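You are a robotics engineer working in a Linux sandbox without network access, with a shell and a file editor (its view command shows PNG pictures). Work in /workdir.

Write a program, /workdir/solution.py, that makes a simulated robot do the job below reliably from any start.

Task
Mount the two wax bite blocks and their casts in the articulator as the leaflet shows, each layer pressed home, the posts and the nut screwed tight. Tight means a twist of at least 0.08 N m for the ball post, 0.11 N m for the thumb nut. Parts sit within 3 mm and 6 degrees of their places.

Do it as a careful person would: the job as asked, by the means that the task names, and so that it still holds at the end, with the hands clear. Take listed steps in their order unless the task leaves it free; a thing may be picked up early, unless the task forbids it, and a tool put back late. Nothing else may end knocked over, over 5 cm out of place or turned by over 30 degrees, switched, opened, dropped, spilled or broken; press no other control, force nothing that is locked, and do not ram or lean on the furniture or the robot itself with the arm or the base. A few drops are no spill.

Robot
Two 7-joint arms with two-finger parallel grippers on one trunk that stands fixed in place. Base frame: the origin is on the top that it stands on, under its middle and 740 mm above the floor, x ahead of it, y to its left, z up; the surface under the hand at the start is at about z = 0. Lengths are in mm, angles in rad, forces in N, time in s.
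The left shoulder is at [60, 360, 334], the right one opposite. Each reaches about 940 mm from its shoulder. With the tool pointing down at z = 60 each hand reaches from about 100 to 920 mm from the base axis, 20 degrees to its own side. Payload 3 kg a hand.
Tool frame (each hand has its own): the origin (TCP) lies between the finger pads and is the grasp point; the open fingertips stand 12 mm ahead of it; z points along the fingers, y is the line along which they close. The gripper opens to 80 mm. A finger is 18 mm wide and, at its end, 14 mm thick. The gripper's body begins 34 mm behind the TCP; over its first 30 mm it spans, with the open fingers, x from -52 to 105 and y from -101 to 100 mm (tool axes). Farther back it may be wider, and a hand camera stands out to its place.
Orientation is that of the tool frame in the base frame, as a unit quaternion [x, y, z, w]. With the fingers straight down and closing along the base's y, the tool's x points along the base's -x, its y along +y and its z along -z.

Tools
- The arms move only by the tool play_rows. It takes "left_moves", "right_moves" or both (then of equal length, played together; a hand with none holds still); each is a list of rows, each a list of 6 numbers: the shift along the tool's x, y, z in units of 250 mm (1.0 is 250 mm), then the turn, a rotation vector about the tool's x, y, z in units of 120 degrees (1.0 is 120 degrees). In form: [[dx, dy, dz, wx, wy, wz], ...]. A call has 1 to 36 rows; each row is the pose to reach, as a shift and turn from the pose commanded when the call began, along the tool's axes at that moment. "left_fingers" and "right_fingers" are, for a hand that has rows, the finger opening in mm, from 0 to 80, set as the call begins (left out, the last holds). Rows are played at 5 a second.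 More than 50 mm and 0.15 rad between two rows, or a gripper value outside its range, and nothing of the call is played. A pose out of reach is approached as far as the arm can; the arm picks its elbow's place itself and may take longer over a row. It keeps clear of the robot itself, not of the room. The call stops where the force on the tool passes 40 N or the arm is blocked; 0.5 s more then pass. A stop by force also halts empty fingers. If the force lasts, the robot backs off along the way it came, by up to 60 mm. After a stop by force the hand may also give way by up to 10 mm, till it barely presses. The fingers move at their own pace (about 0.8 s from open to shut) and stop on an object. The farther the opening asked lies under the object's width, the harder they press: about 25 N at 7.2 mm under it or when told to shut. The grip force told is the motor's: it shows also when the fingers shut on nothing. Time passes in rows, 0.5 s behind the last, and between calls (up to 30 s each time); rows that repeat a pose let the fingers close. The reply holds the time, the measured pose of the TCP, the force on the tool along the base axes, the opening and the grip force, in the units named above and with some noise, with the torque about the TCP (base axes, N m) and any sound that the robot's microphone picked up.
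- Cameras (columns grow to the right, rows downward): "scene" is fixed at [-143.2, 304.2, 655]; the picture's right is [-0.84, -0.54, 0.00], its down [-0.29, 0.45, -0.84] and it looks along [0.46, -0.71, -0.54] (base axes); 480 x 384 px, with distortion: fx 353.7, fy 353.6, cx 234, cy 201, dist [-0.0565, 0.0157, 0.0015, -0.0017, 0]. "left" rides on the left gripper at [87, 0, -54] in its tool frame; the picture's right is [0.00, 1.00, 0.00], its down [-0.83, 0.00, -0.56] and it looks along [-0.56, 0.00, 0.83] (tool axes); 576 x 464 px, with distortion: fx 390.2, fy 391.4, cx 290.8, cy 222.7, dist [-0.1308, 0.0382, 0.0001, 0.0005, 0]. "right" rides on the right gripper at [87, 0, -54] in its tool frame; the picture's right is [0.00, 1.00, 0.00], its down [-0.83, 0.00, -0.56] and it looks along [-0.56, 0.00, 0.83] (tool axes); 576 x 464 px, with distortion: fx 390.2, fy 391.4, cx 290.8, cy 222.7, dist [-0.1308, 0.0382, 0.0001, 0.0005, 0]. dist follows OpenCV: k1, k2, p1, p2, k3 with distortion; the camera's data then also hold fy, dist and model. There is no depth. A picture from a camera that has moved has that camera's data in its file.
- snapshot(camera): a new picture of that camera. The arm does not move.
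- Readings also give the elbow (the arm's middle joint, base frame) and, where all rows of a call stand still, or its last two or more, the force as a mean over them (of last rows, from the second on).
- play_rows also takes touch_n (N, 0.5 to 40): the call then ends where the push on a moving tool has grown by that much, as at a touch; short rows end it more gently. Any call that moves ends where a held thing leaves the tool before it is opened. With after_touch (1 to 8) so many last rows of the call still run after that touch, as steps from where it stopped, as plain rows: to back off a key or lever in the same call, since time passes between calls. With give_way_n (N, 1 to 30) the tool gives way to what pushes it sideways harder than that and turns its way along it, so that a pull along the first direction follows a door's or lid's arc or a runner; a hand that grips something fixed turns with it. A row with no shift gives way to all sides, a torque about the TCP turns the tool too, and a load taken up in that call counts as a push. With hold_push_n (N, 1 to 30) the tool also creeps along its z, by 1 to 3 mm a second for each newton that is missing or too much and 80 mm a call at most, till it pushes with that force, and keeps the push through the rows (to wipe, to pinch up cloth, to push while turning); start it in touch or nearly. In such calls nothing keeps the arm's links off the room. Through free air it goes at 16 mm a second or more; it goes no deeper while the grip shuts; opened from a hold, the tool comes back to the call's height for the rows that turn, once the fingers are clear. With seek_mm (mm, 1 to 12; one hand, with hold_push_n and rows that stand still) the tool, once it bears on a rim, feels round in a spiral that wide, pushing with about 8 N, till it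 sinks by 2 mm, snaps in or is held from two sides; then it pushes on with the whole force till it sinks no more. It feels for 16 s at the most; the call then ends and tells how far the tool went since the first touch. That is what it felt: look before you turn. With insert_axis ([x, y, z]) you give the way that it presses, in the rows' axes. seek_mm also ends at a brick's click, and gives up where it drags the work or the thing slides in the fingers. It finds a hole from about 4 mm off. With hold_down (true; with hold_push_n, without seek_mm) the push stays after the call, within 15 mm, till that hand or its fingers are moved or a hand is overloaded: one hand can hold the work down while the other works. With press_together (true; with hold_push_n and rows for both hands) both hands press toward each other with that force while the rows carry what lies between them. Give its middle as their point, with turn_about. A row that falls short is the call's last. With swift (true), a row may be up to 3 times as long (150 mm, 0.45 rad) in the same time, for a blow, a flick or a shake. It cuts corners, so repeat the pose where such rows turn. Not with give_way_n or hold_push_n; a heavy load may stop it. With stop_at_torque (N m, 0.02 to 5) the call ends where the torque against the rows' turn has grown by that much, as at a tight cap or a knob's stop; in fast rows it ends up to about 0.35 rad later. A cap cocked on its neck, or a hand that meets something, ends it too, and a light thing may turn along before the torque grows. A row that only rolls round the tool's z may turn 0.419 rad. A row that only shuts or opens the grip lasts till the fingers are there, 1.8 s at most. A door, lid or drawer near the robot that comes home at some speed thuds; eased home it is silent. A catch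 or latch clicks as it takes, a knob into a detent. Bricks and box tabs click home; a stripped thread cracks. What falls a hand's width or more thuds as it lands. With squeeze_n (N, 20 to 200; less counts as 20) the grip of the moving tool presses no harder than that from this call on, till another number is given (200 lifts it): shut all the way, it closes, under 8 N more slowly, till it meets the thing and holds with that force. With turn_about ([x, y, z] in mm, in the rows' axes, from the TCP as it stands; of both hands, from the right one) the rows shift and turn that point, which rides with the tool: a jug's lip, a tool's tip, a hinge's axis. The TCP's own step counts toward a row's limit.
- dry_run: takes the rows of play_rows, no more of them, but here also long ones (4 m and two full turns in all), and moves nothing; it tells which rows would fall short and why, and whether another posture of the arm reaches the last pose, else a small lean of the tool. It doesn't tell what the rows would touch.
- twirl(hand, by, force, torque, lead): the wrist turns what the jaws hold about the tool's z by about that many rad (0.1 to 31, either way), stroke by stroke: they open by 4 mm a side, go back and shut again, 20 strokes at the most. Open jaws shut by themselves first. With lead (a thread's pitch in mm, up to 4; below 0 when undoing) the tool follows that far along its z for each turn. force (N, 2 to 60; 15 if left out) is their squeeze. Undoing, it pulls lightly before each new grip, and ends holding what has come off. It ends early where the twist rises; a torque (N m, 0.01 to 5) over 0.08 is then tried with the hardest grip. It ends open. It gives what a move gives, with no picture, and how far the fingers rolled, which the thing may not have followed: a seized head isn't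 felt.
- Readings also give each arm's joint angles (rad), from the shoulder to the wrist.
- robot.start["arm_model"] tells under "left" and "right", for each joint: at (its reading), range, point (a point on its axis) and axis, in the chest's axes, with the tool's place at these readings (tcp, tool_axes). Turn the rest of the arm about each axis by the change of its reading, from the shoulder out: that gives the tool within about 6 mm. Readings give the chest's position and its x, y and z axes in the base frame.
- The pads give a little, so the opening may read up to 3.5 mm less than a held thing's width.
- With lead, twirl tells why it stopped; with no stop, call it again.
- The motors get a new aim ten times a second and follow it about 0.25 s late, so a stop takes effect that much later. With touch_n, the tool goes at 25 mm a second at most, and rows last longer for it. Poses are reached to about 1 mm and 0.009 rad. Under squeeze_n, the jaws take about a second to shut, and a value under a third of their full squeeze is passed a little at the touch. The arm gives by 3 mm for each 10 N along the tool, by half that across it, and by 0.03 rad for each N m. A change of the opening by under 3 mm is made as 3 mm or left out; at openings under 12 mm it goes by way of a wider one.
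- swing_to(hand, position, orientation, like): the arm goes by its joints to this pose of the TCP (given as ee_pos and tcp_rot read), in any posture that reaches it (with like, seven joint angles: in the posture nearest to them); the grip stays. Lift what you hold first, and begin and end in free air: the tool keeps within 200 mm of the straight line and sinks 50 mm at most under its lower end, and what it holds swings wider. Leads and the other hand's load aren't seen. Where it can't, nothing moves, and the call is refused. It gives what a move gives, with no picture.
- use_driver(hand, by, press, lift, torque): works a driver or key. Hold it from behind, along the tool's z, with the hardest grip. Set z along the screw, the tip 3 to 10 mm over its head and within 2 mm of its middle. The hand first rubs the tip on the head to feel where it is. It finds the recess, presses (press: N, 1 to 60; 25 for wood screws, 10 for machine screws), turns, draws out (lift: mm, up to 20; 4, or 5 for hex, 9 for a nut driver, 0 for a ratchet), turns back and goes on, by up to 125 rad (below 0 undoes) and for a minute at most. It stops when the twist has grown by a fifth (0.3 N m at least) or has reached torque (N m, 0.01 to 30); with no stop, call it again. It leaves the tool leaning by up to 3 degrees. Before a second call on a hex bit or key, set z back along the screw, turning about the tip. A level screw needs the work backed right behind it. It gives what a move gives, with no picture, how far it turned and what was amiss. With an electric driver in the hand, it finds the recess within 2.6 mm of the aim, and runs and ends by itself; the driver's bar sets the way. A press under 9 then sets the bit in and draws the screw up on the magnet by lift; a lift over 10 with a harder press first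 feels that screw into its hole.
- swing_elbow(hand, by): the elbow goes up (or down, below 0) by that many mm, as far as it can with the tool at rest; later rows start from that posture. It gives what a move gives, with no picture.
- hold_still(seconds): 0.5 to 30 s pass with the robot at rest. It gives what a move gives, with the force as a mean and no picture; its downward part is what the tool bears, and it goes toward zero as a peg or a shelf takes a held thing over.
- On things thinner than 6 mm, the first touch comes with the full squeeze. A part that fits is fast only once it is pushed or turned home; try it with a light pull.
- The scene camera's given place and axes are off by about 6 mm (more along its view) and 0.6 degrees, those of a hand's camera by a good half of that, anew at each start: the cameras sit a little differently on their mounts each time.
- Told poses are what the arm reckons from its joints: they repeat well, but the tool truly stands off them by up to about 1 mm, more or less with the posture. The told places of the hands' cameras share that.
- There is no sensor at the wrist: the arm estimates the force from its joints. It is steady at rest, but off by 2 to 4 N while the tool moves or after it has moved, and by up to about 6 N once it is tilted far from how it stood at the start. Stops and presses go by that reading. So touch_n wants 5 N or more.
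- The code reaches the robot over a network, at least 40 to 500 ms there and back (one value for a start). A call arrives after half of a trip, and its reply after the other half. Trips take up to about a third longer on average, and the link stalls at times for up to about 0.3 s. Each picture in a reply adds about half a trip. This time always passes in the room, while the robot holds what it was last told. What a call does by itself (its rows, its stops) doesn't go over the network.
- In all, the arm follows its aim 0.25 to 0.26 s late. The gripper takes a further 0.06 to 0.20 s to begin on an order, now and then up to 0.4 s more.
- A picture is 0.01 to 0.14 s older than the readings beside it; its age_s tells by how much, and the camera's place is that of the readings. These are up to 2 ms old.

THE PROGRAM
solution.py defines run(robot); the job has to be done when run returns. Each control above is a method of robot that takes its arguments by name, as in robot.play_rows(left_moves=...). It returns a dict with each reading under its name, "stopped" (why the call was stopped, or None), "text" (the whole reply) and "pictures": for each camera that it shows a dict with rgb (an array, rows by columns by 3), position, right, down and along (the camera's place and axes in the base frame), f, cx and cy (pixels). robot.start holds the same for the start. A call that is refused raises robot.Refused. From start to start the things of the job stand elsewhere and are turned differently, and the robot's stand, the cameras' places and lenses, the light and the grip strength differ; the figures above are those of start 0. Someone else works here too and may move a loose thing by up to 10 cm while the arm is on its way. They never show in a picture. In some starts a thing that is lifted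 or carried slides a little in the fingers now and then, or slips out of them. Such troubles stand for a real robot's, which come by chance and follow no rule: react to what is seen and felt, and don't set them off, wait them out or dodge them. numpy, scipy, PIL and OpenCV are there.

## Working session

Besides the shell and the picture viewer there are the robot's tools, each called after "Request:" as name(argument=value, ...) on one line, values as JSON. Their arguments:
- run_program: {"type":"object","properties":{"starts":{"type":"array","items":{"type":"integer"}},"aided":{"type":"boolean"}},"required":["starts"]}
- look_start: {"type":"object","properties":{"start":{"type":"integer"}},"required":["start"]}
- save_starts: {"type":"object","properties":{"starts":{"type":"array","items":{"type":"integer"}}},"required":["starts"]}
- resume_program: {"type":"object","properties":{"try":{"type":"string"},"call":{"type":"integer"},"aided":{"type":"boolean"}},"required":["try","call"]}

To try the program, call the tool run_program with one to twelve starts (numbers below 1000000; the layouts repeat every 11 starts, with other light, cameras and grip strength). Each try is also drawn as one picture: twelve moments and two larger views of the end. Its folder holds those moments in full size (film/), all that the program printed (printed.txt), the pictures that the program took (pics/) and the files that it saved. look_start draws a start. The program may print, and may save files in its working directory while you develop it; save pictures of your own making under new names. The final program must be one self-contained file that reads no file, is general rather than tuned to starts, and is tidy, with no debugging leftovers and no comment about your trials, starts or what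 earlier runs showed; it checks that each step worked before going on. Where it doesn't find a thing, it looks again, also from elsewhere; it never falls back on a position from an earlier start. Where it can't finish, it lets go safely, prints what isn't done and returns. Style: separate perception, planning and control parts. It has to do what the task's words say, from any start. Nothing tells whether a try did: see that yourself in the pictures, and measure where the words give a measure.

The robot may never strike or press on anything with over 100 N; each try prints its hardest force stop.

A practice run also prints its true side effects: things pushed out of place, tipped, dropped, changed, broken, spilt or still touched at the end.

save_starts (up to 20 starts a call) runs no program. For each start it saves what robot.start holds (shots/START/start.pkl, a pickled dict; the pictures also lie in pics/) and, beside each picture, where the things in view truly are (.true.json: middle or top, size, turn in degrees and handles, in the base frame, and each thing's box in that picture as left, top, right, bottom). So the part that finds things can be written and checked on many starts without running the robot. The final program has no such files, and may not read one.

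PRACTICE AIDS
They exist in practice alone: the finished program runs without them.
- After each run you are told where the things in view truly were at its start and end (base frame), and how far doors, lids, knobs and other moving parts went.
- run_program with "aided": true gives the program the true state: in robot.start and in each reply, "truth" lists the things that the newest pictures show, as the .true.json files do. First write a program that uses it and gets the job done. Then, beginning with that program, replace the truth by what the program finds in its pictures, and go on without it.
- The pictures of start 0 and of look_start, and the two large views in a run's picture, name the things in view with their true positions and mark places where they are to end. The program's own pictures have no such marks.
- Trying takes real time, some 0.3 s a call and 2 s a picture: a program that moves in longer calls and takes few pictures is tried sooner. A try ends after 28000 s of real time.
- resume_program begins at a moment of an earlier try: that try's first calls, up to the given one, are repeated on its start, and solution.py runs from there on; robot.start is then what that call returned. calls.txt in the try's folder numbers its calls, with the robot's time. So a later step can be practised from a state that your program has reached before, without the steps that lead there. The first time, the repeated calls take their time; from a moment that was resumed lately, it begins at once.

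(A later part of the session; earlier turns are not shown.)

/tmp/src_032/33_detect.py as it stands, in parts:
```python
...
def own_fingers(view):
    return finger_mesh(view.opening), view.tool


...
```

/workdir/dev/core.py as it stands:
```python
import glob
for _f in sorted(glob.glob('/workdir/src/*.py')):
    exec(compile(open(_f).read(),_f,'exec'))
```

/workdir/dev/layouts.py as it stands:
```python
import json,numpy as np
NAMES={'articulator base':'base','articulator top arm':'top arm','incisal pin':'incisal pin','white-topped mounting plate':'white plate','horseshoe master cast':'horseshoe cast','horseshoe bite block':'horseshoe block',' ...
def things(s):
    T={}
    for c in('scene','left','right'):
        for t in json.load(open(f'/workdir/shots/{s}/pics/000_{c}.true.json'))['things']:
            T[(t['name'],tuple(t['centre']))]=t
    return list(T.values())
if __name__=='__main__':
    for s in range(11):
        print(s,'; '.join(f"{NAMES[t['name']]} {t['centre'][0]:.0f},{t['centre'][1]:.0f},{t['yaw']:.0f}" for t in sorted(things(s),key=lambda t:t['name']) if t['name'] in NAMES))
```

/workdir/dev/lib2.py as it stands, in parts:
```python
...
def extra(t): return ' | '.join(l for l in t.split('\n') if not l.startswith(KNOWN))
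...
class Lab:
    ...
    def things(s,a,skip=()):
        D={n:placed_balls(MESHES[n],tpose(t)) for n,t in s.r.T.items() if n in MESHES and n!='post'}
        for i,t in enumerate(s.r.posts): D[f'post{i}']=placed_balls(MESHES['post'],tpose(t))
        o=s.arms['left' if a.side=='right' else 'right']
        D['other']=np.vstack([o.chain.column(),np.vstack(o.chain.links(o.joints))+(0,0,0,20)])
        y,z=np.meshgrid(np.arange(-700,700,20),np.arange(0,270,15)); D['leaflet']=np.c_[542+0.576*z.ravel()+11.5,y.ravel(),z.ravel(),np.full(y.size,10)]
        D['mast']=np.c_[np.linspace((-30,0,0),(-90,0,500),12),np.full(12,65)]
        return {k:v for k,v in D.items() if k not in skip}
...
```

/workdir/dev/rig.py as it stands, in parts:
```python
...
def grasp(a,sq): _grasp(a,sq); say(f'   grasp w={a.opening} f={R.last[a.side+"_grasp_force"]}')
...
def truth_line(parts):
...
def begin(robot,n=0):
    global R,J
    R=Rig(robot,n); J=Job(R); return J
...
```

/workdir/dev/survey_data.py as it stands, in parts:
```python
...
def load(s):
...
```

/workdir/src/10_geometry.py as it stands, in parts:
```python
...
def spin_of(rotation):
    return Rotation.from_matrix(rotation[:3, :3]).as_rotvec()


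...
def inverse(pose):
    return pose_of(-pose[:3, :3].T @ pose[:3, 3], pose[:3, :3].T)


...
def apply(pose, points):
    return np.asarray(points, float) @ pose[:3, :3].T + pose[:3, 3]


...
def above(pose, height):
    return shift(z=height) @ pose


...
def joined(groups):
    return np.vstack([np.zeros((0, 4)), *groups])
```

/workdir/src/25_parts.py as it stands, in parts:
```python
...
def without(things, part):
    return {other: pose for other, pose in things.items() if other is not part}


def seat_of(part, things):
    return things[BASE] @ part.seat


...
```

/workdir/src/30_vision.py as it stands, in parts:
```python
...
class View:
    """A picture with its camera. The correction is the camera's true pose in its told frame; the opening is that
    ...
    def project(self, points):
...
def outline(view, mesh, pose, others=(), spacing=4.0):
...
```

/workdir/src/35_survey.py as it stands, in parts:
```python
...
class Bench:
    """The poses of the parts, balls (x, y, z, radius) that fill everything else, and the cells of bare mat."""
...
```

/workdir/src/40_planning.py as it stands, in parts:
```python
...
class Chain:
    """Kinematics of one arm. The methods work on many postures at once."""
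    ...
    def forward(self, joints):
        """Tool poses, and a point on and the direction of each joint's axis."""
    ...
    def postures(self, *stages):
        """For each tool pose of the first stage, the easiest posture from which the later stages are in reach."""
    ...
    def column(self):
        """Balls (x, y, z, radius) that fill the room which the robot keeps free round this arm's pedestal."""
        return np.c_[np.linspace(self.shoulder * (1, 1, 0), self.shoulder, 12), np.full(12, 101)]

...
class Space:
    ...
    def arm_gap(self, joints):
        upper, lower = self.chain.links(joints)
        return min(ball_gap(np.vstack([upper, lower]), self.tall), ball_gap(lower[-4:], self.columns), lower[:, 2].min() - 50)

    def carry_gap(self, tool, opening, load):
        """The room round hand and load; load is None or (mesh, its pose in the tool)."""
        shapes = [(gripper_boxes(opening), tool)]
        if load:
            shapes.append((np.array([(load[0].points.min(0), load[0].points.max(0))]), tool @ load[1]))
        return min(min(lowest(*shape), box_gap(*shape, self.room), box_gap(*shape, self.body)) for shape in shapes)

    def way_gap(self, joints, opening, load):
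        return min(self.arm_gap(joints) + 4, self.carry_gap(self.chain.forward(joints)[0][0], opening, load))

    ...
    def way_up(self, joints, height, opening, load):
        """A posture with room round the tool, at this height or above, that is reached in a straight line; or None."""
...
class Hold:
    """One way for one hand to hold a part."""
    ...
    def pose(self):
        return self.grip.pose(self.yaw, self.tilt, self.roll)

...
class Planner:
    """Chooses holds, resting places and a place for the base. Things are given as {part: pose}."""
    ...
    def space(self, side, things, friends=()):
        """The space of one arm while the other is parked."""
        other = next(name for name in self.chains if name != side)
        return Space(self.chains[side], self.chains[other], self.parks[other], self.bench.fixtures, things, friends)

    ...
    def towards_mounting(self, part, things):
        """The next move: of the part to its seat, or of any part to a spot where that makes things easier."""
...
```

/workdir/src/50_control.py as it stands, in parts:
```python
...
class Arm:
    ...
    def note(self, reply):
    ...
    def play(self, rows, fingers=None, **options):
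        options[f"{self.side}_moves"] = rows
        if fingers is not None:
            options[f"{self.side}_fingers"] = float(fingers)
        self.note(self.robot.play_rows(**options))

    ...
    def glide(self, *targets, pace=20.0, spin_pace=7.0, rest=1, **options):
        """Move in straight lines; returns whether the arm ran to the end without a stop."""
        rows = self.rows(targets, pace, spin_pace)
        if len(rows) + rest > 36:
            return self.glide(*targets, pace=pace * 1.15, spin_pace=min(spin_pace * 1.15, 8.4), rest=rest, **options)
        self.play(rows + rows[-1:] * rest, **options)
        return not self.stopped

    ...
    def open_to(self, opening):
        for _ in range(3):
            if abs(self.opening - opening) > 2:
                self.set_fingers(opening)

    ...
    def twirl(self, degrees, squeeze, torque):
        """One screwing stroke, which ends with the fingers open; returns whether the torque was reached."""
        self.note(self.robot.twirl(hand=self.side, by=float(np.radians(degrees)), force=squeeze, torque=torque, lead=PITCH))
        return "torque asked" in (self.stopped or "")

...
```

View /workdir/runs/034_start44/film.png

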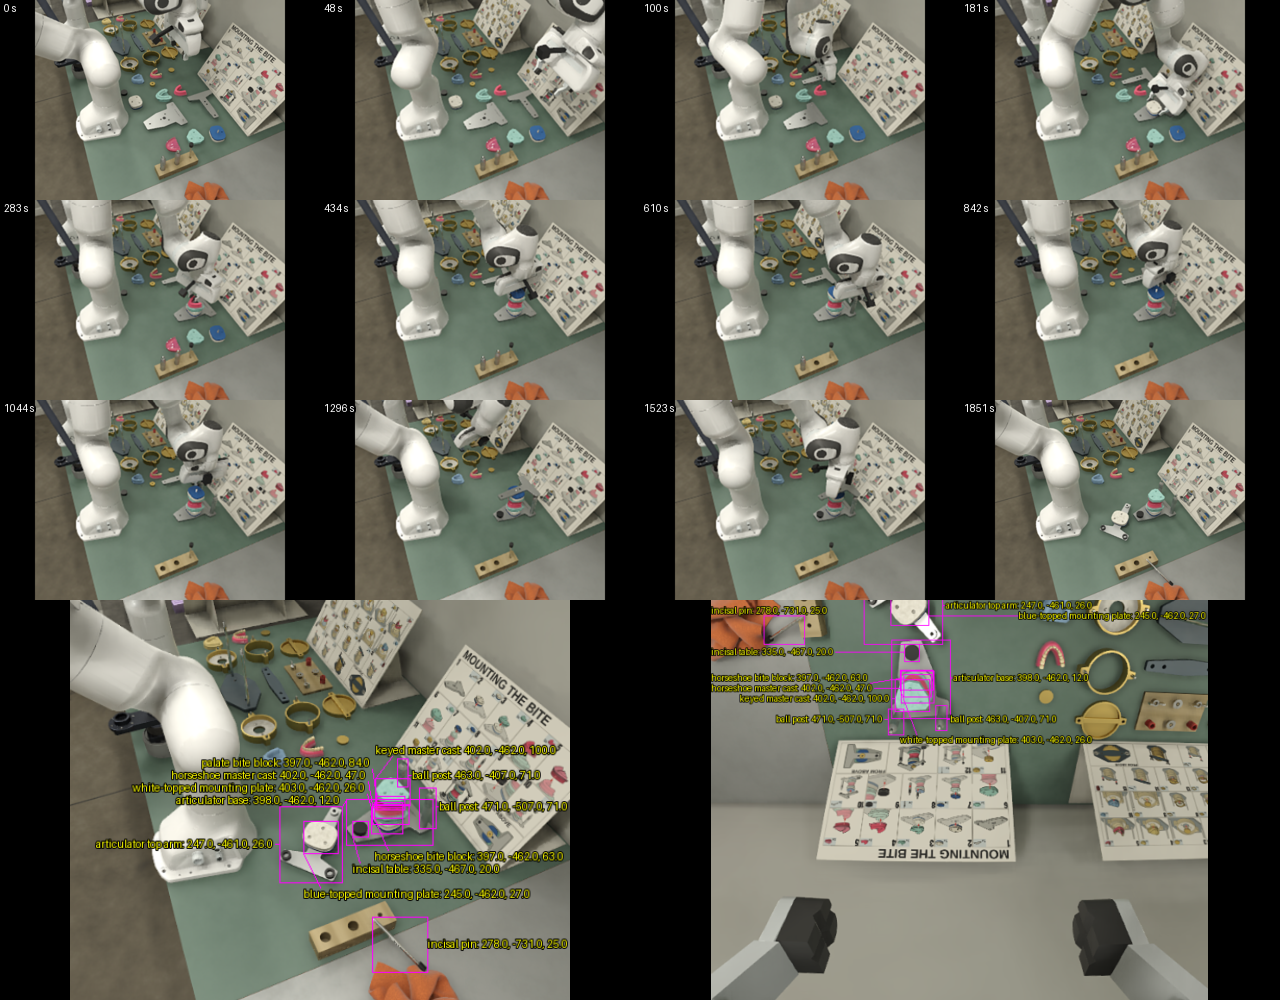

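```bash
cd /workdir; sed -n '472,480p' runs/034_start46/calls.txt; sed -n '460,468p' runs/034_start49/calls.txt; sed -n '/class Spy/,/^def [a-z]*(/p' dev/lib*.py | head -40; grep -n "def extra" -A8 dev/lib*.py
cat > dev/e8.py <<'EOF'
import sys; sys.path.insert(0,'/workdir/dev')
from rig import *
import rig
class X:
    def __init__(s,robot,side):
        s.j=begin(robot); s.a=s.j.arms[side]; s.R=rig.R; s.n=0; s.zero()
    def still(s,t=0.6): s.a.note(s.R.hold_still(seconds=t))
    def zero(s): s.still(); a=s.a; s.P=a.pose; s.F=a.force; s.T=a.torque
    def show(s,tag):
        a=s.a; Rm=s.P[:3,:3].T; d=inverse(s.P)@a.pose
        snd=' '.join(s.j.sounds[s.n:]); s.n=len(s.j.sounds)
        f=lambda v,p:' '.join(f'{x:.{p}f}' for x in v)
        print(f'{tag}: p {f(d[:3,3],1)} r {f(np.degrees(spin_of(d)),1)} F {f(Rm@(a.force-s.F),1)} T {f(Rm@(a.torque-s.T),2)} w{a.opening:.1f} {snd} {(a.stopped or "")[:40]}')
        return snd
    def step(s,x=0,y=0,z=0,rx=0,ry=0,rz=0,rest=4,**k):
        row=[x/250,y/250,z/250,rx/120,ry/120,rz/120]; s.a.play([row]*rest,**k)
    def truth(s):
        s.R.snapshot(camera='scene'); print(truth_line(LEAFLET))
EOF
cat > solution.py <<'EOF'
import sys; sys.path.insert(0,'/workdir/dev')
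from e8 import *
def run(robot):
    x=X(robot,'left'); a=x.a; x.show('open'); x.truth()
    a.grasp(20); x.still(); x.show('shut')
    for i in range(12):
        x.step(y=0.4)
        if 'pop' in x.show(f'y+{i}'): break
    x.truth()
    for k in range(i+1):
        x.step(y=-0.4); x.show('back')
    x.truth()
EOF
```

```text
472 995.6 s play_rows
473 995.7 s snapshot
474 997.5 s swing_to
475 997.6 s dry_run
476 997.6 s snapshot
477 1001.1 s play_rows
478 1002.2 s play_rows
479 1010.0 s twirl
480 1013.1 s play_rows
460 1004.0 s snapshot
461 1006.9 s swing_to
462 1007.0 s dry_run
463 1007.1 s snapshot
464 1010.5 s play_rows
465 1011.7 s play_rows
466 1015.8 s twirl
467 1017.2 s play_rows
468 1024.4 s twirl
class Spy:
    """robot proxy that keeps truth and pictures"""
    def __init__(s,r): s.r=r; s.start=dict(pickle.load(open('/workdir/shots/%d/start.pkl'%START,'rb')),**{k:v for k,v in r.start.items() if v is not None}); s.Refused=r.Refused; s.T={}; s.pics=[]; s.take(r.start); s.last=r.start
    def take(s,o):
        posts=[t for t in o.get('truth',[]) if t['name']=='ball post']
        if posts: s.posts=posts
        for t in o.get('truth',[]):
            if t['name'] in NAMES: s.T[NAMES[t['name']]]=t
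    def __getattr__(s,n):
        f=getattr(s.r,n)
        def g(**k):
            o=f(**k); s.take(o); s.last=o
            if 'time' in o: s.time=o['time']
            return o
        return g
class Lab:
    def __init__(s,robot,cal=None):
        s.r=Spy(robot); s.arms={k:Arm(s.r,k) for k in('left','right')}; s.views=[]
        for k,a in s.arms.items():
            if cal: c=cal[k]; a.correction=pose_of(c[:3],spin(np.array(c[3:])/1000))
    def look(s,a,tag=''):
        v=a.look(); s.views.append(dict(pic=s.r.last['pictures'][a.side],cor=a.correction,w=a.opening,tag=tag,truth=s.r.last.get('truth'),side=a.side)); pickle.dump(s.views,open('views.pkl','wb')); return v
    def rep(s,a,tag): print(' ',tag,a.pose[:3,3],'F',a.force,'Tz %.3f'%a.torque[2],'w',a.opening,extra(a.text))
    def pt(s,n): t=s.r.T[n]; print('   TRUE',n,t['centre'],t['yaw'],t['tilt'],t['foot_top_z'])
    def things(s,a,skip=()):
        D={n:placed_balls(MESHES[n],tpose(t)) for n,t in s.r.T.items() if n in MESHES and n!='post'}
        for i,t in enumerate(s.r.posts): D[f'post{i}']=placed_balls(MESHES['post'],tpose(t))
        o=s.arms['left' if a.side=='right' else 'right']
        D['other']=np.vstack([o.chain.column(),np.vstack(o.chain.links(o.joints))+(0,0,0,20)])
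        y,z=np.meshgrid(np.arange(-700,700,20),np.arange(0,270,15)); D['leaflet']=np.c_[542+0.576*z.ravel()+11.5,y.ravel(),z.ravel(),np.full(y.size,10)]
        D['mast']=np.c_[np.linspace((-30,0,0),(-90,0,500),12),np.full(12,65)]
        return {k:v for k,v in D.items() if k not in skip}
    def go(s,a,tool,skip=(),load=None,q=None):
        if q is None:
            q,c=a.chain.postures(tool); q=q[0]; assert np.isfinite(c[0]),'no posture'
        t=time.time(); way=Space(a.chain,s.things(a,skip)).route(a.joints,q,a.opening,load); t=time.time()-t
        assert way is not None,'no route'
        for j in way:
            t0=s.r.time if hasattr(s.r,'__dict__') and 'time' in s.r.__dict__ else 0; j0=a.joints
            a.swing(j); print('  swing dq %.2f in %.1fs; joints off %.3f; tool off %.1f; plan %.1fs'%(np.abs(j-j0).max(),s.r.time-t0,np.abs(a.joints-j).max(),distance(a.pose,a.chain.forward(j)[0][0]),t),extra(a.text)[:200])
dev/lib1.py:6:def extra(o): return ' | '.join(l for l in o['text'].split('\n') if not l.startswith(KNOWN))
dev/lib1.py-7-class A(Arm):
dev/lib1.py-8-    def __init__(s,robot,side):
dev/lib1.py-9-        super().__init__(robot,side); s.T={}; s.take(robot.start); s.log=[]
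dev/lib1.py-10-    def take(s,o):
dev/lib1.py-11-        for t in o.get('truth',[]):
dev/lib1.py-12-            n=t['name']
dev/lib1.py-13-            if n=='ball post':
dev/lib1.py-14-                s.T.setdefault('posts',[]); 
--
dev/lib2.py:12:def extra(t): return ' | '.join(l for l in t.split('\n') if not l.startswith(KNOWN))
dev/lib2.py-13-class Spy:
dev/lib2.py-14-    """robot proxy that keeps truth and pictures"""
dev/lib2.py-15-    def __init__(s,r): s.r=r; s.start=dict(pickle.load(open('/workdir/shots/%d/start.pkl'%START,'rb')),**{k:v for k,v in r.start.items() if v is not None}); s.Refused=r.Refused; s.T={}; s.pics=[]; s.take(r.start); s.last=r.start
dev/lib2.py-16-    def take(s,o):
dev/lib2.py-17-        posts=[t for t in o.get('truth',[]) if t['name']=='ball post']
dev/lib2.py-18-        if posts: s.posts=posts
dev/lib2.py-19-        for t in o.get('truth',[]):
dev/lib2.py-20-            if t['name'] in NAMES: s.T[NAMES[t['name']]]=t
```

Request:
resume_program(try="034_start46", call=478, aided=true)

```text
start 46: the program ran to its end; ended at 1041 s after 31 calls; force stops 0; side effects: ar nut is still touched; picture: runs/035_start46/film.png
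truly, at the start (base frame, mm): articulator base middle [259.0, -172.0, 12.0], turned -89.0 degrees; articulator top arm middle [475.0, -162.0, 9.0], turned 0.0 degrees; incisal pin middle [359.0, -383.0, 69.0], turned -85.0 degrees; white-topped mounting plate middle [151.0, -41.0, 13.0], turned -83.0 degrees; horseshoe master cast middle [329.0, -13.0, 14.0], turned -83.0 degrees; horseshoe bite block middle [450.0, -10.0, 10.0], turned -72.0 degrees; palate bite block middle [179.0, -301.0, 10.0], turned -105.0 degrees; keyed master cast middle [315.0, -300.0, 13.0], turned -74.0 degrees; blue-topped mounting plate middle [469.0, -296.0, 19.0], turned -90.0 degrees; ball post middle [252.0, -393.0, 64.0], turned 95.0 degrees; ball post middle [307.0, -387.0, 64.0], turned 95.0 degrees; incisal table middle [250.0, 11.0, 7.0], turned 70.0 degrees; thumb nut middle [364.0, 63.0, 8.0], turned 88.0 degrees; bite leaflet middle [648.0, -182.0, 133.0], turned -89.0 degrees; post holder middle [307.0, -387.0, 17.0], turned -85.0 degrees; orange towel middle [251.0, -583.0, 18.0], its own corners [[272.0, -569.0, 3.0], [321.0, -685.0, 12.0], [185.0, -613.0, 6.0], [235.0, -440.0, 3.0]], 34% lying open
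truly, at the end (base frame, mm): articulator base middle [257.0, -172.0, 12.0], turned -89.0 degrees; articulator top arm middle [259.0, -171.0, 128.0], turned -89.0 degrees; incisal pin middle [359.0, -383.0, 69.0], turned -85.0 degrees; white-topped mounting plate middle [262.0, -172.0, 26.0], turned -89.0 degrees; horseshoe master cast middle [261.0, -172.0, 47.0], turned -89.0 degrees; horseshoe bite block middle [255.0, -172.0, 64.0], turned -88.0 degrees; palate bite block middle [255.0, -171.0, 84.0], turned -89.0 degrees; keyed master cast middle [260.0, -171.0, 100.0], turned -89.0 degrees; blue-topped mounting plate middle [261.0, -171.0, 127.0], turned -89.0 degrees; ball post middle [325.0, -121.0, 71.0], turned 86.0 degrees; incisal table middle [194.0, -173.0, 20.0], turned 1.0 degrees; thumb nut middle [261.0, -171.0, 150.0], turned 179.0 degrees; post holder middle [307.0, -387.0, 17.0], turned -85.0 degrees; blue stone cast middle [244.0, 130.0, 11.0], turned -95.0 degrees; waxed lower denture middle [340.0, 130.0, 11.0], turned -84.0 degrees; knock-out disc middle [435.0, 130.0, 4.0], turned -90.0 degrees
0 | posp 0,-0,-0 | inct -0,-0,-0 | topa -1,-1,-1 y0 | thun 0,-1,5 | incp 213,160,-20 t3
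shut: p -0.1 -0.0 0.1 r 0.2 0.4 -0.2 F -0.3 -0.1 0.1 T 0.00 0.04 0.14 w23.8  
y+0: p -0.0 0.4 0.1 r 0.4 0.4 -0.2 F -1.0 -2.3 0.3 T 0.13 -0.03 0.19 w23.8  
y+1: p -0.0 0.4 0.1 r 0.4 0.4 -0.2 F -1.0 -2.3 0.3 T 0.13 -0.01 0.19 w23.8  
y+2: p -0.7 1.5 -0.1 r 0.3 0.5 -0.2 F 0.2 -2.0 0.3 T 0.10 -0.01 0.26 w23.8  
y+3: p -0.7 1.5 -0.1 r 0.4 0.4 -0.2 F 0.3 -2.0 0.2 T 0.10 -0.01 0.27 w23.8  
y+4: p -0.6 1.6 -0.1 r 0.4 0.4 -0.2 F -0.6 -3.7 0.2 T 0.14 -0.01 0.28 w23.8  
y+5: p -0.6 1.6 -0.1 r 0.4 0.4 -0.2 F -0.5 -3.6 0.3 T 0.12 -0.02 0.28 w23.8  
y+6: p -0.6 2.4 -0.4 r 0.6 0.5 -0.2 F -0.8 -4.5 0.4 T 0.19 -0.08 0.30 w23.8  
y+7: p -0.6 2.4 -0.4 r 0.5 0.3 -0.2 F -0.7 -4.3 0.5 T 0.18 -0.09 0.29 w23.8  
y+8: p -0.3 3.1 -0.6 r 0.6 0.3 -0.2 F -1.0 -4.8 0.5 T 0.24 -0.11 0.15 w23.8  
y+9: p -0.3 3.1 -0.6 r 0.6 0.3 -0.2 F -0.9 -4.7 0.5 T 0.22 -0.11 0.15 w23.8  
y+10: p -0.3 3.9 -0.6 r 0.7 0.5 -0.2 F 0.5 -5.0 0.7 T 0.29 -0.11 0.14 w23.8  
y+11: p -0.3 3.9 -0.6 r 0.7 0.5 -0.2 F 0.5 -5.0 0.7 T 0.29 -0.11 0.13 w23.8  
whip 0,-0,1 y0 t1 | horc -1,0,1 y0 t1 | horb -1,-1,-0 y1 t1 | palb -3,-1,1 y0 t1 | keyc -3,-1,1 y0 t1 | blup -3,-1,0 y0 t1 | posp -101,-0,1 t1 | posp -1,-0,1 t1 | inct -0,-0,1 t1 | topa -3,-0,0 y0 t1 | thun -4,-1,7 t1 | incp 213,161,-19 t3
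back: p -0.3 3.9 -0.6 r 0.7 0.5 -0.2 F 0.5 -5.0 0.7 T 0.27 -0.11 0.14 w23.8  
back: p -0.3 3.9 -0.5 r 0.6 0.5 -0.2 F -0.3 -4.7 0.7 T 0.24 -0.13 0.14 w23.8  
back: p -0.3 3.4 -0.5 r 0.5 0.4 -0.2 F -0.8 -4.3 1.0 T 0.16 -0.09 0.10 w23.8  
back: p -0.3 3.4 -0.5 r 0.5 0.4 -0.2 F -0.7 -4.3 1.0 T 0.16 -0.10 0.10 w23.8  
back: p -0.7 2.7 -0.4 r 0.4 0.5 -0.2 F -0.3 -3.7 0.8 T 0.08 0.02 0.02 w23.8  
back: p -0.7 2.7 -0.4 r 0.4 0.5 -0.2 F -0.4 -3.7 0.8 T 0.07 0.02 0.02 w23.8  
back: p -0.6 2.2 -0.2 r 0.3 0.5 -0.2 F -0.3 -3.0 0.8 T 0.03 0.07 0.03 w23.8  
back: p -0.7 2.0 -0.1 r 0.3 0.4 -0.2 F -0.4 -1.7 1.0 T -0.04 0.06 -0.02 w23.8  
back: p -0.7 2.0 -0.1 r 0.3 0.4 -0.2 F -0.4 -1.7 1.0 T -0.04 0.05 -0.02 w23.8  
back: p -0.6 1.9 -0.1 r 0.2 0.4 -0.2 F -0.6 -0.8 0.9 T -0.06 0.05 -0.03 w23.8  
back: p -0.2 1.1 -0.1 r -0.1 0.3 -0.2 F -1.4 2.1 0.0 T -0.29 0.02 0.00 w23.8  
back: p -0.2 1.0 -0.1 r -0.1 0.3 -0.4 F -1.5 2.0 0.3 T -0.29 0.03 -0.01 w23.8  
whip 0,-0,-0 y0 | horc 0,-0,-0 y0 | horb 0,-1,-1 y1 | palb -1,-1,-0 y0 | keyc -1,-1,-0 y0 | blup -1,-1,-1 y0 | posp -100,-0,-0 | posp 0,-0,-0 | inct -0,-0,-0 | topa -1,-0,-1 y0 | thun -1,-1,5 | incp 213,161,-20 t3
```

```bash
cd /workdir; cat > solution.py <<'EOF'
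import sys; sys.path.insert(0,'/workdir/dev')
from e8 import *
def run(robot):
    x=X(robot,'left'); a=x.a; tool=a.pose
    for i in range(9):
        t=x.R.now
        a.twirl(90,20,0.165); s=x.show(f'{i} {x.R.now-t:.1f}s '+extra(x.R.last['text'])[:60])
        if s: print(x.R.last['text'][-900:]); x.truth(); a.open_to(34); x.show('opened'); x.truth(); break
        a.glide(above(tool,-(i+1)*0.25),spin_pace=8.4,rest=2); x.show('   back')
EOF
```

```text
(no output)
```

Request:
resume_program(try="034_start46", call=478, aided=true)

```text
start 46: the program ran to its end; ended at 1031 s after 9 calls; force stops 0; side effects: none; picture: runs/036_start46/film.png
truly, at the start (base frame, mm): articulator base middle [259.0, -172.0, 12.0], turned -89.0 degrees; articulator top arm middle [475.0, -162.0, 9.0], turned 0.0 degrees; incisal pin middle [359.0, -383.0, 69.0], turned -85.0 degrees; white-topped mounting plate middle [151.0, -41.0, 13.0], turned -83.0 degrees; horseshoe master cast middle [329.0, -13.0, 14.0], turned -83.0 degrees; horseshoe bite block middle [450.0, -10.0, 10.0], turned -72.0 degrees; palate bite block middle [179.0, -301.0, 10.0], turned -105.0 degrees; keyed master cast middle [315.0, -300.0, 13.0], turned -74.0 degrees; blue-topped mounting plate middle [469.0, -296.0, 19.0], turned -90.0 degrees; ball post middle [252.0, -393.0, 64.0], turned 95.0 degrees; ball post middle [307.0, -387.0, 64.0], turned 95.0 degrees; incisal table middle [250.0, 11.0, 7.0], turned 70.0 degrees; thumb nut middle [364.0, 63.0, 8.0], turned 88.0 degrees; bite leaflet middle [648.0, -182.0, 133.0], turned -89.0 degrees; post holder middle [307.0, -387.0, 17.0], turned -85.0 degrees; orange towel middle [251.0, -583.0, 18.0], its own corners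 [[272.0, -569.0, 3.0], [321.0, -685.0, 12.0], [185.0, -613.0, 6.0], [235.0, -440.0, 3.0]], 34% lying open
truly, at the end (base frame, mm): articulator base middle [258.0, -172.0, 12.0], turned -89.0 degrees; articulator top arm middle [259.0, -173.0, 128.0], turned -89.0 degrees; incisal pin middle [359.0, -383.0, 69.0], turned -85.0 degrees; white-topped mounting plate middle [263.0, -172.0, 26.0], turned -89.0 degrees; horseshoe master cast middle [261.0, -172.0, 47.0], turned -89.0 degrees; horseshoe bite block middle [255.0, -173.0, 63.0], turned -89.0 degrees; palate bite block middle [255.0, -173.0, 84.0], turned -90.0 degrees; keyed master cast middle [260.0, -173.0, 100.0], turned -90.0 degrees; blue-topped mounting plate middle [261.0, -173.0, 127.0], turned -90.0 degrees; ball post middle [326.0, -121.0, 71.0], turned 86.0 degrees; ball post middle [327.0, -221.0, 71.0], turned -151.0 degrees; incisal table middle [195.0, -173.0, 20.0], turned 1.0 degrees; thumb nut middle [261.0, -173.0, 149.0], turned -33.0 degrees; post holder middle [307.0, -387.0, 17.0], turned -85.0 degrees; blue stone cast middle [244.0, 130.0, 11.0], turned -95.0 degrees; waxed lower denture middle [340.0, 130.0, 11.0], turned -84.0 degrees
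0 7.8s fingers rolled: 1.571 | strokes: 2: p -0.6 1.0 0.0 r 0.1 0.1 90.0 F -1.0 0.7 0.2 T 0.02 0.23 0.04 w37.6  
   back: p -0.3 -0.4 0.5 r 0.1 0.2 -0.1 F -1.1 0.4 1.4 T 0.05 0.07 0.05 w37.6  
1 7.5s fingers rolled: 1.571 | strokes: 2: p -1.2 0.9 0.0 r -0.0 -0.1 89.8 F -1.4 -1.1 0.5 T -0.15 -0.09 0.23 w37.6  
   back: p -0.1 0.1 0.9 r -0.0 0.2 0.0 F -0.8 0.4 0.4 T 0.02 0.08 0.08 w37.6  
2 4.3s heard: pop | fingers rolled: 0.541 | strokes: 1 | stopped: i: p 0.1 -0.4 1.1 r -0.1 0.1 31.3 F 0.0 0.5 1.0 T 0.10 -0.04 0.04 w23.8 pop it has come off its thread and is still 
time: 1029.3
left_ee_pos: [260.6, -172.8, 157.3]
left_tcp_rot: [0.092, 0.996, 0.004, -0.001]
left_ft_force: [0.3, -0.4, -1.8]
left_torque: [-0.01, -0.12, -0.07]
left_width: 23.8
left_grasp_force: 17.9
left_joint angles: [0.939, 0.325, 0.274, 2.14, -0.134, 0.7, 1.117]
left_elbow: [145.9, 205.2, 608.0]
right_ee_pos: [279.9, -360.0, 700.4]
right_tcp_rot: [-0.001, 1.0, 0.0, -0.002]
right_ft_force: [-1.2, 1.1, -1.5]
right_torque: [0.19, -0.23, -0.12]
right_width: 43.7
right_grasp_force: 0.1
right_joint angles: [0.0, -0.709, 0.0, 1.696, 0.0, 2.155, -0.002]
right_elbow: [-83.1, -360.3, 628.0]
chest position: [0.0, -0.1, 334.1]
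chest axes: [[1.0, 0.0, 0.0], [0.0, 1.0, 0.0], [0.0, 0.0, 1.0]]
heard: pop
fingers rolled: 0.541
strokes: 1
stopped: it has come off its thread and is still held
whip 0,-0,-0 y0 | horc 0,-1,-0 y0 | horb 1,-2,-1 y0 | palb 1,-2,-0 y-1 | keyc 1,-1,-0 y-1 | blup 1,-2,-1 y-1 | posp 0,-1,-0 | posp 0,-0,-0 | inct -0,-0,-0 | topa 1,-2,-1 y0 | thun 1,-1,5 | incp 213,160,-20 t3
opened: p 0.1 -0.4 1.1 r -0.1 0.1 31.3 F 0.2 0.4 1.1 T 0.10 -0.03 0.03 w33.7  
whip 0,-0,-0 y0 | horc 0,-1,-0 y0 | horb 1,-2,-1 y0 | palb 1,-2,-0 y-1 | keyc 1,-2,-0 y-1 | blup 1,-2,-1 y-1 | posp 0,-1,-0 | posp 0,-0,-0 | inct -0,-0,-0 | topa 1,-2,-1 y0 | thun 1,-2,5 | incp 213,160,-20 t3
```

```bash
cd /workdir; cat > solution.py <<'EOF'
import sys; sys.path.insert(0,'/workdir/dev')
from e8 import *
def run(robot):
    x=X(robot,'left'); a=x.a; tool=a.pose
    for i in range(9):
        a.twirl(90,20,0.165)
        if 'pop' in x.j.sounds: x.show('popped'); break
        a.glide(above(tool,-(i+1)*0.25),spin_pace=8.4,rest=2)
    for k in range(8):
        a.glide(above(a.pose,-1.0),rest=2)
        if 'snap' in x.show('press'): break
    a.open_to(34); h=-0.75
    for i in range(34):
        t=x.R.now
        a.glide(above(tool,h),spin_pace=8.4,rest=2); a.grasp(20); F=a.force
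        a.glide(above(a.pose,-2.5),rest=2); f=(a.force-F)[2]
        done=a.twirl(86,20,0.165); h-=86/360
        s=' '.join(x.j.sounds[x.n:]); x.n=len(x.j.sounds)
        print(f'{i}:{f:.0f}N z{tool[2,3]-a.pose[2,3]:.1f} {x.R.now-t:.0f}s',re.sub('fingers rolled: |strokes: ','',extra(x.R.last['text']))[:40],s,end=' ; ')
        if done: break
    x.truth()
EOF
```

```text
(no output)
```

Request:
resume_program(try="034_start46", call=478, aided=true)

```text
start 46: the program ran to its end; ended at 1355 s after 113 calls; force stops 0; side effects: none; picture: runs/037_start46/film.png
truly, at the start (base frame, mm): articulator base middle [259.0, -172.0, 12.0], turned -89.0 degrees; articulator top arm middle [475.0, -162.0, 9.0], turned 0.0 degrees; incisal pin middle [359.0, -383.0, 69.0], turned -85.0 degrees; white-topped mounting plate middle [151.0, -41.0, 13.0], turned -83.0 degrees; horseshoe master cast middle [329.0, -13.0, 14.0], turned -83.0 degrees; horseshoe bite block middle [450.0, -10.0, 10.0], turned -72.0 degrees; palate bite block middle [179.0, -301.0, 10.0], turned -105.0 degrees; keyed master cast middle [315.0, -300.0, 13.0], turned -74.0 degrees; blue-topped mounting plate middle [469.0, -296.0, 19.0], turned -90.0 degrees; ball post middle [252.0, -393.0, 64.0], turned 95.0 degrees; ball post middle [307.0, -387.0, 64.0], turned 95.0 degrees; incisal table middle [250.0, 11.0, 7.0], turned 70.0 degrees; thumb nut middle [364.0, 63.0, 8.0], turned 88.0 degrees; bite leaflet middle [648.0, -182.0, 133.0], turned -89.0 degrees; post holder middle [307.0, -387.0, 17.0], turned -85.0 degrees; orange towel middle [251.0, -583.0, 18.0], its own corners [[272.0, -569.0, 3.0], [321.0, -685.0, 12.0], [185.0, -613.0, 6.0], [235.0, -440.0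, 3.0]], 34% lying open
truly, at the end (base frame, mm): articulator base middle [257.0, -172.0, 12.0], turned -89.0 degrees; articulator top arm middle [260.0, -172.0, 128.0], turned -89.0 degrees; incisal pin middle [359.0, -383.0, 69.0], turned -85.0 degrees; white-topped mounting plate middle [262.0, -172.0, 26.0], turned -89.0 degrees; horseshoe master cast middle [261.0, -172.0, 47.0], turned -89.0 degrees; horseshoe bite block middle [256.0, -172.0, 64.0], turned -89.0 degrees; palate bite block middle [255.0, -172.0, 85.0], turned -90.0 degrees; keyed master cast middle [261.0, -172.0, 101.0], turned -90.0 degrees; blue-topped mounting plate middle [261.0, -172.0, 127.0], turned -90.0 degrees; ball post middle [326.0, -121.0, 71.0], turned 86.0 degrees; ball post middle [327.0, -221.0, 71.0], turned -151.0 degrees; incisal table middle [194.0, -173.0, 20.0], turned 1.0 degrees; thumb nut middle [262.0, -172.0, 144.0], turned 168.0 degrees; post holder middle [307.0, -387.0, 17.0], turned -85.0 degrees; blue stone cast middle [244.0, 130.0, 11.0], turned -95.0 degrees; waxed lower denture middle [340.0, 130.0, 11.0], turned -84.0 degrees
press: p -0.4 -0.2 3.2 r 0.0 0.5 0.3 F 0.7 -0.8 0.5 T -0.14 -0.02 0.29 w37.6  
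press: p -0.5 -0.2 4.3 r 0.0 0.5 0.3 F 0.6 -0.8 0.2 T -0.25 0.00 0.33 w37.6  
press: p -0.3 -0.1 5.4 r 0.0 0.5 0.3 F 0.7 -0.9 0.5 T -0.31 -0.10 0.24 w37.6  
press: p -0.3 -0.3 6.4 r 0.0 0.5 0.3 F 0.6 -0.7 0.2 T -0.25 -0.07 0.21 w37.6  
press: p -0.5 -0.0 7.4 r 0.0 0.5 0.3 F 0.2 -0.2 -0.1 T -0.16 -0.05 0.20 w37.6  
press: p -0.4 0.1 8.4 r 0.0 0.5 0.3 F 0.3 0.1 0.3 T -0.04 0.02 0.13 w37.6  
press: p -0.3 0.0 9.4 r 0.0 0.5 0.3 F 0.6 0.1 0.6 T -0.17 -0.04 0.08 w37.6  
press: p -0.3 -0.1 9.5 r 0.2 0.4 0.3 F 0.8 0.4 -1.9 T -0.11 -0.05 0.07 w37.6  
0:4N z1.6 12s 1.501 | 2  ; 1:7N z1.0 15s 1.501 | 2  ; 2:4N z2.0 14s 1.501 | 2  ; 3:4N z2.3 14s 1.501 | 2  ; 4:4N z2.4 12s heard: pop | 1.047 | 1 | stopped: it has pop ; 5:4N z2.6 12s 1.501 | 2 snap ; 6:4N z2.8 14s 1.501 | 2  ; 7:4N z3.2 14s 1.501 | 2  ; 8:4N z3.1 14s 1.501 | 2  ; 9:4N z3.8 14s 1.501 | 2  ; 10:6N z3.0 14s 1.501 | 2  ; 11:4N z4.3 14s 1.501 | 2  ; 12:4N z4.2 14s 1.501 | 2  ; 13:4N z4.8 15s 1.501 | 2  ; 14:4N z4.9 14s 1.501 | 2  ; 15:6N z4.4 14s 1.501 | 2  ; 16:5N z4.9 19s heard: snap | 0.035 | 2 | stopped: the t pop snap ; whip 0,-0,-0 y0 | horc 0,-0,-0 y0 | horb -0,-0,-0 y0 | palb -0,-1,-0 y-1 | keyc 0,-0,1 y-1 | blup 0,-1,0 y-1 | posp 0,0,-0 | posp 0,1,-0 | inct -0,-0,-0 | topa 0,0,0 y0 | thun 0,-0,0 | incp 213,161,-20 t3
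```

```bash
cd /workdir; cat dev/show.py | head -30; cat > /tmp/pin.py <<'EOF'
import pickle,sys; sys.path.insert(0,'/workdir/dev')
from core import *
from lib2 import tpose,NAMES
from PIL import Image
np.set_printoptions(precision=1,suppress=True,linewidth=200)
L=pickle.load(open(f'/workdir/runs/{sys.argv[1]}/log.pkl','rb')); ims=[]
for i,l in enumerate(L):
    fs=[f for f in l['fits'] if len(f[1])==1 and len(f[1][0])==5 and f[1][0].shape[1]==14 and f[0] in('locate','measure_held')]
    if not fs: continue
    v=View(l['pic'],l['cor'],l['w']); t=[t for t in l['truth'] or [] if t['name']=='incisal pin']
    f=fs[-1]; P=f[3]
    print(i,l['n'],f[0],'fit mid',apply(P,(0,0,63.5)),'axis',np.degrees(P[:2,2]),'guess axis',np.degrees(f[2][:2,2]),'tool x',v.tool[:2,0],'truth',[(k['centre'],k.get('tilt'),k.get('yaw'),k.get('box')) for k in t])
    im=np.ascontiguousarray(l['pic']['rgb'][...,:3]).copy(); o=outline(v,PIN.mesh,P,[own_fingers(v)],6)
    c=v.project(apply(P,(0,0,55))).astype(int); x0=int(np.clip(c[0]-70,0,576-140)); y0=int(np.clip(c[1]-130,0,464-260))
    crop=cv2.resize(im[y0:y0+260,x0:x0+140],None,fx=3,fy=3,interpolation=cv2.INTER_CUBIC)
    for p in o.pixels: cv2.circle(crop,tuple(np.rint((p-(x0,y0)+.5)*3-.5).astype(int)),1,(255,0,0),-1)
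    ims.append(crop)
Image.fromarray(np.hstack(ims[:4])).save('/tmp/a.png')
EOF
python /tmp/pin.py 034_start44
```

```text
import pickle,sys,numpy as np,cv2
from PIL import Image
def crop(l,c,size):
    p=l['pic']; d=np.array(c)-p['position']; z=d@p['along']
    u=d@p['right']/z*p['f']+p['cx']; v=d@p['down']/z*p['f']+p['cy']; r=size/2/z*p['f']
    s=380/(2*r)
    M=np.array([[-s,0,190+s*u],[0,-s,190+s*v]])
    return cv2.warpAffine(p['rgb'],M,(380,380),flags=cv2.INTER_CUBIC)
def sheet(ims,cols,out):
    ims=list(ims)
    while len(ims)%cols: ims.append(np.zeros_like(ims[0]))
    Image.fromarray(np.vstack([np.hstack(ims[i:i+cols]) for i in range(0,len(ims),cols)])).save(out)
if __name__=='__main__':
    log=pickle.load(open('runs/006_start3/log.pkl','rb'))
    ims=[]
    for n,c,s in(('white-topped mounting plate',[158,-108,13],100),('horseshoe master cast',[320,-16,14],100),('horseshoe bite block',[461,-2,10],90)):
        L=[(i,l) for i,l in enumerate(log) if l['tag']==n]
        print(n,[(i,np.round(l['pic']['along'],1).tolist()) for i,l in L])
        ims+=[crop(l,c,s) for i,l in (L[:1]+L[-4:])]
    sheet(ims,5,'/tmp/a.png')
57 588 locate fit mid [ 267.9 -670.5   68.5] axis [-2.  -1.7] guess axis [-2.9  0.2] tool x [-0.6  0.7] truth [([269.0, -672.0, 69.0], 3, -90.0, None)]
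58 597 measure_held fit mid [ 333.2 -467.9  209.2] axis [ 1.9 -0.4] guess axis [-0.1  0.1] tool x [-0.9  0.4] truth [([337.0, -469.0, 210.0], 2, -65.0, None)]
59 624 measure_held fit mid [ 330.1 -467.3  208.5] axis [ 3.6 -1.2] guess axis [-0.1 -0. ] tool x [-0.9  0.4] truth [([332.0, -468.0, 209.0], 2, -67.0, None)]
60 629 measure_held fit mid [ 265.6 -664.8  118.2] axis [ 3.8 -3.6] guess axis [ 4.4 -4.1] tool x [-0.6  0.7] truth [([266.0, -665.0, 119.0], 5, -92.0, None)]
```

View /tmp/a.png

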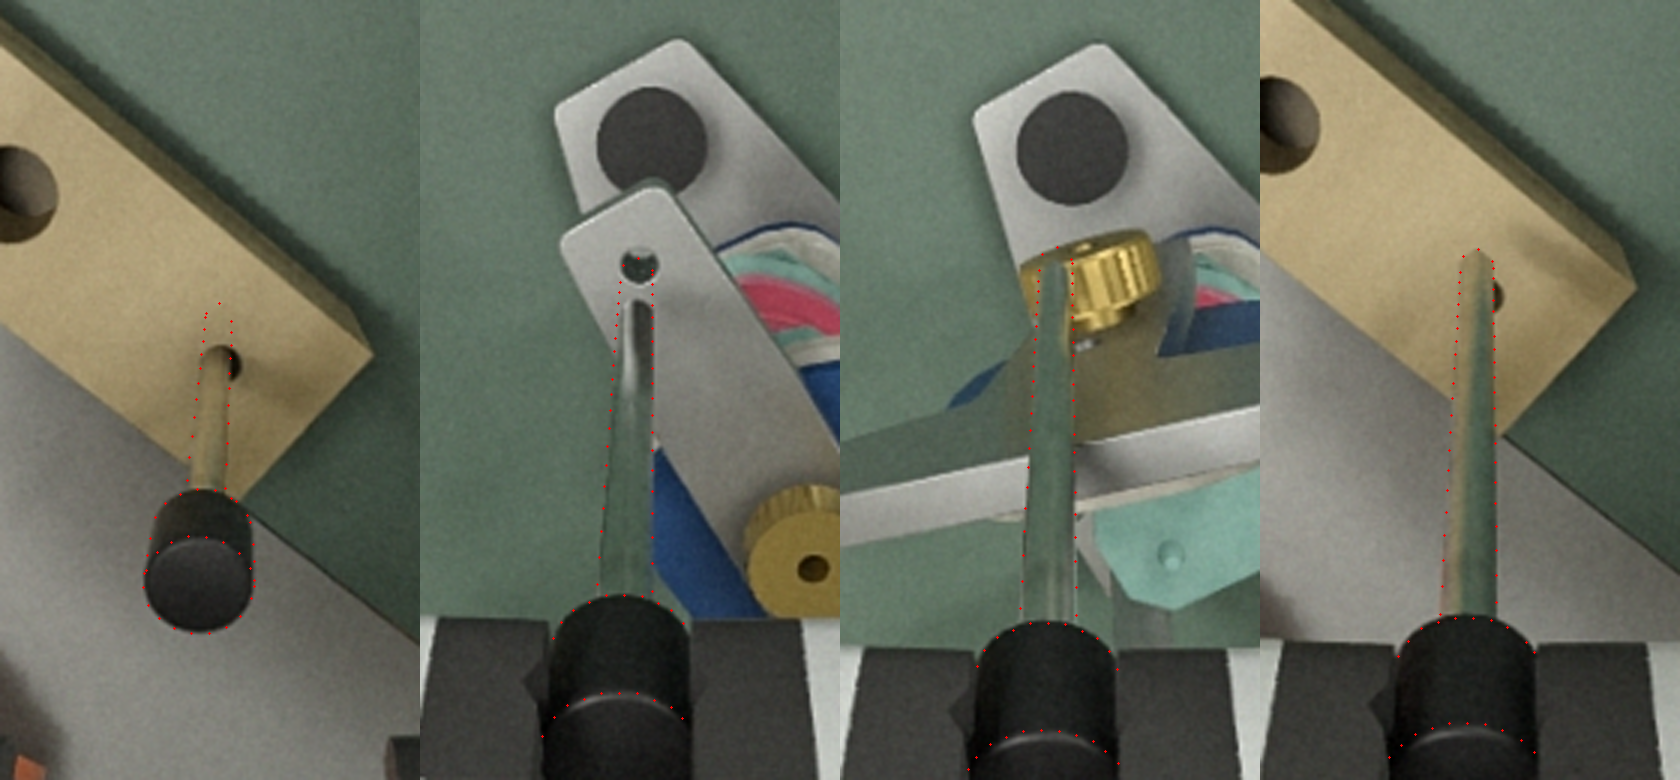

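```bash
cd /workdir; grep -n -B6 -A3 "cannot get there" runs/034_start49/trace.txt | cut -c1-330 | head -14; cat > /tmp/rt.py <<'EOF'
import sys,pickle,time,glob; sys.path.insert(0,'/workdir/dev')
from core import *
np.set_printoptions(precision=1,suppress=True,linewidth=200)
def load(run,done):
    s=pickle.load(open('/workdir/shots/0/start.pkl','rb')) if glob.glob('/workdir/shots/0/start.pkl') else pickle.load(open(sorted(glob.glob('/workdir/shots/*/start.pkl'))[0],'rb'))
    chains={k:Chain(s,k) for k in('left','right')}
    b=Bench(joined(c.column() for c in chains.values())); P=Planner(chains,b)
    st=pickle.load(open(f'/workdir/runs/{run}/state{done}.pkl','rb'))
    b.things.update({p:st['things'][p.name] for p in(BASE,RACK,*LEAFLET)}); b.fixtures,b.bare=st['fix'],st['bare']
    return chains,b,P
if __name__=='__main__':
    chains,b,P=load('034_start40',6); part=LEAFLET[6]; T=b.things; c=chains['left']
    take=Hold('left',part.grips[0],60,-7); put=Hold('left',part.grips[0],200,-7)
    m=P.towards_mounting(part,T); print(m.take,m.put)
    j0=c.postures(*(above(T[part]@take.pose,z) for z in(50,25,0)))[0][0]
    j1=c.postures(*(above(seat_of(part,T)@put.pose,z) for z in(40,20,0)))[0][0]
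    sp=P.space('left',without(T,part)); ld=(part.mesh,inverse(take.pose))
    print(j0,j1,sp.way_gap(j0,16,ld),sp.way_gap(j1,16,ld))
    for h in (0,110,150,200,260,330,420):
        e=[sp.way_up(j,h,16,ld) for j in(j0,j1)]
        if e[0] is None or e[1] is None: print(h,[x is not None for x in e]); continue
        st=np.linspace(*e,30); print(h,c.forward(e)[0][:,:3,3].ravel(),min(sp.arm_gap(j) for j in st),min(sp.carry_gap(c.forward(j)[0][0],16,ld) for j in st))
EOF
python /tmp/rt.py; sed -n '196,206p' runs/034_start40/calls.txt; sed -n '266,274p' runs/034_start49/calls.txt
```

```text
128-[268 539s] TRUE whip 0,-0,-0 y0 | horc 0,-0,-0 y1 | horb 1,-0,-1 y0 | palb 1,1,-0 y1 | keyc 1,1,-0 y0 | blup 1,1,-1 y0 | posp 0,0,-0 loose 0
129-[268 539s] ===== second ball post
130-[268 539s] towards_mounting second ball post . -> <second ball post 0.5 l w18 y50 t10 r0 > l w18 y100 t10 r0 @[370.8 -96.5  11.8 -88.6   0. ]>
131-[268 539s] take second ball post l w18 y50 t10 r0
132-[271 550s]    ! refused swing_to: it found no way there; nothing moved
133-[272 550s]    ! dry left hand would fall short: row 7, 8 (row 7: joint 7 at its end (1 is at the shoulder); short by 40.0 mm and 1.414 rad; another posture of the arm reaches the last pose)
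134:[272 550s] SETBACK the left arm cannot get there
135-[272 550s] come_clear
136-[272 550s] survey (white-topped plate, horseshoe cast, horseshoe bite block, palate bite block, keyed cast, blue-topped plate, first ball post)
137-[287 568s] ===== second ball post
Hold(side='left', grip=Grip(point=(0, 0, 79), turns=(0, 10, 20, 30, 40, 50, 60, 70, 80, 90, 100, 110, 120, 130, 140, 150, 160, 170, 180, 190, 200, 210, 220, 230, 240, 250, 260, 270, 280, 290, 300, 310, 320, 330, 340, 350), width=18, opening=36, cost=0.0, rough=False, aside=0.0), yaw=60, tilt=-7, roll=0) Hold(side='left', grip=Grip(point=(0, 0, 79), turns=(0, 10, 20, 30, 40, 50, 60, 70, 80, 90, 100, 110, 120, 130, 140, 150, 160, 170, 180, 190, 200, 210, 220, 230, 240, 250, 260, 270, 280, 290, 300, 310, 320, 330, 340, 350), width=18, opening=36, cost=0.0, rough=False, aside=0.0), yaw=200, tilt=-7, roll=0)
[ 1.3  1.   0.   1.1  0.1  1.2 -2.3] [ 1.1  0.5  0.   1.8 -0.   0.9 -3.2] 20.48348171417014 24.0
0 [ 238.  -376.2  146.3  342.2 -202.5  145.1] 34.323470840309 12.268415241910501
110 [ 238.  -376.2  146.3  342.2 -202.5  145.1] 34.323470840309 12.268415241910501
150 [ 238.  -376.2  146.3  342.2 -202.5  145.1] 34.323470840309 12.268415241910501
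200 [ 238.  -376.2  200.   342.1 -202.5  200. ] 49.58943105504051 17.342102066054693
260 [ 238.  -376.2  260.   342.2 -202.5  260. ] 58.37191929016477 24.0
330 [ 238.  -376.2  330.   342.2 -202.5  330. ] 43.63354184717335 24.0
420 [False, True]
196 330.2 s play_rows
197 331.8 s play_rows
198 335.3 s swing_to
199 337.7 s play_rows
200 337.9 s dry_run
201 338.0 s snapshot
202 341.5 s play_rows
203 343.4 s play_rows
204 344.8 s play_rows
205 348.1 s play_rows
206 351.0 s play_rows
266 536.3 s play_rows
267 539.3 s play_rows
268 539.4 s snapshot
269 546.6 s play_rows
270 549.5 s swing_to
271 549.9 s dry_run
272 551.9 s play_rows
273 553.8 s swing_to
274 553.9 s snapshot
```

Request:
save_starts(starts=[40,49])

```text
shots/40: start.pkl, pics/000_scene.true.json, pics/000_right.true.json, pics/000_left.true.json
shots/49: start.pkl, pics/000_scene.true.json, pics/000_right.true.json, pics/000_left.true.json
```

```bash
cd /workdir; grep -n "START" dev/lib2.py | head -3; sed -n '/===== first ball/,/SETBACK/p' runs/034_start40/trace.txt | cut -c1-250; python - <<'EOF'
import pickle,numpy as np
s=pickle.load(open('/workdir/shots/0/start.pkl','rb')); print(np.array(s['arm_model']['left']['range']).T)
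EOF
```

```text
7:START=int(os.getcwd().split('start')[-1].split('_')[0])%11 if 'start' in os.getcwd() else 3
15:    def __init__(s,r): s.r=r; s.start=dict(pickle.load(open('/workdir/shots/%d/start.pkl'%START,'rb')),**{k:v for k,v in r.start.items() if v is not None}); s.Refused=r.Refused; s.T={}; s.pics=[]; s.take(r.start); s.last=r.start
[195 324s] ===== first ball post
[195 324s] towards_mounting first ball post . -> <first ball post 0.4 l w18 y60 t-7 r0 > l w18 y200 t-7 r0 @[ 342.  -202.2   13.1  -88.2    0. ]>
[195 324s] take first ball post l w18 y60 t-7 r0
[201 338s]      fit locate s=0.73 n=154 d=[-0.5  0.8  1.3 -0.6  0.8 -0. ]
[204 345s]    grasp w=17.0 f=28.7
[205 348s] SETBACK there is no free way for the left arm
[[-2.86234 -1.72788 -2.86234  0.10472 -2.86234 -0.57596 -3.64774]
 [ 2.86234  1.72788  2.86234  3.03687  2.86234  3.12414  2.07694]]
```

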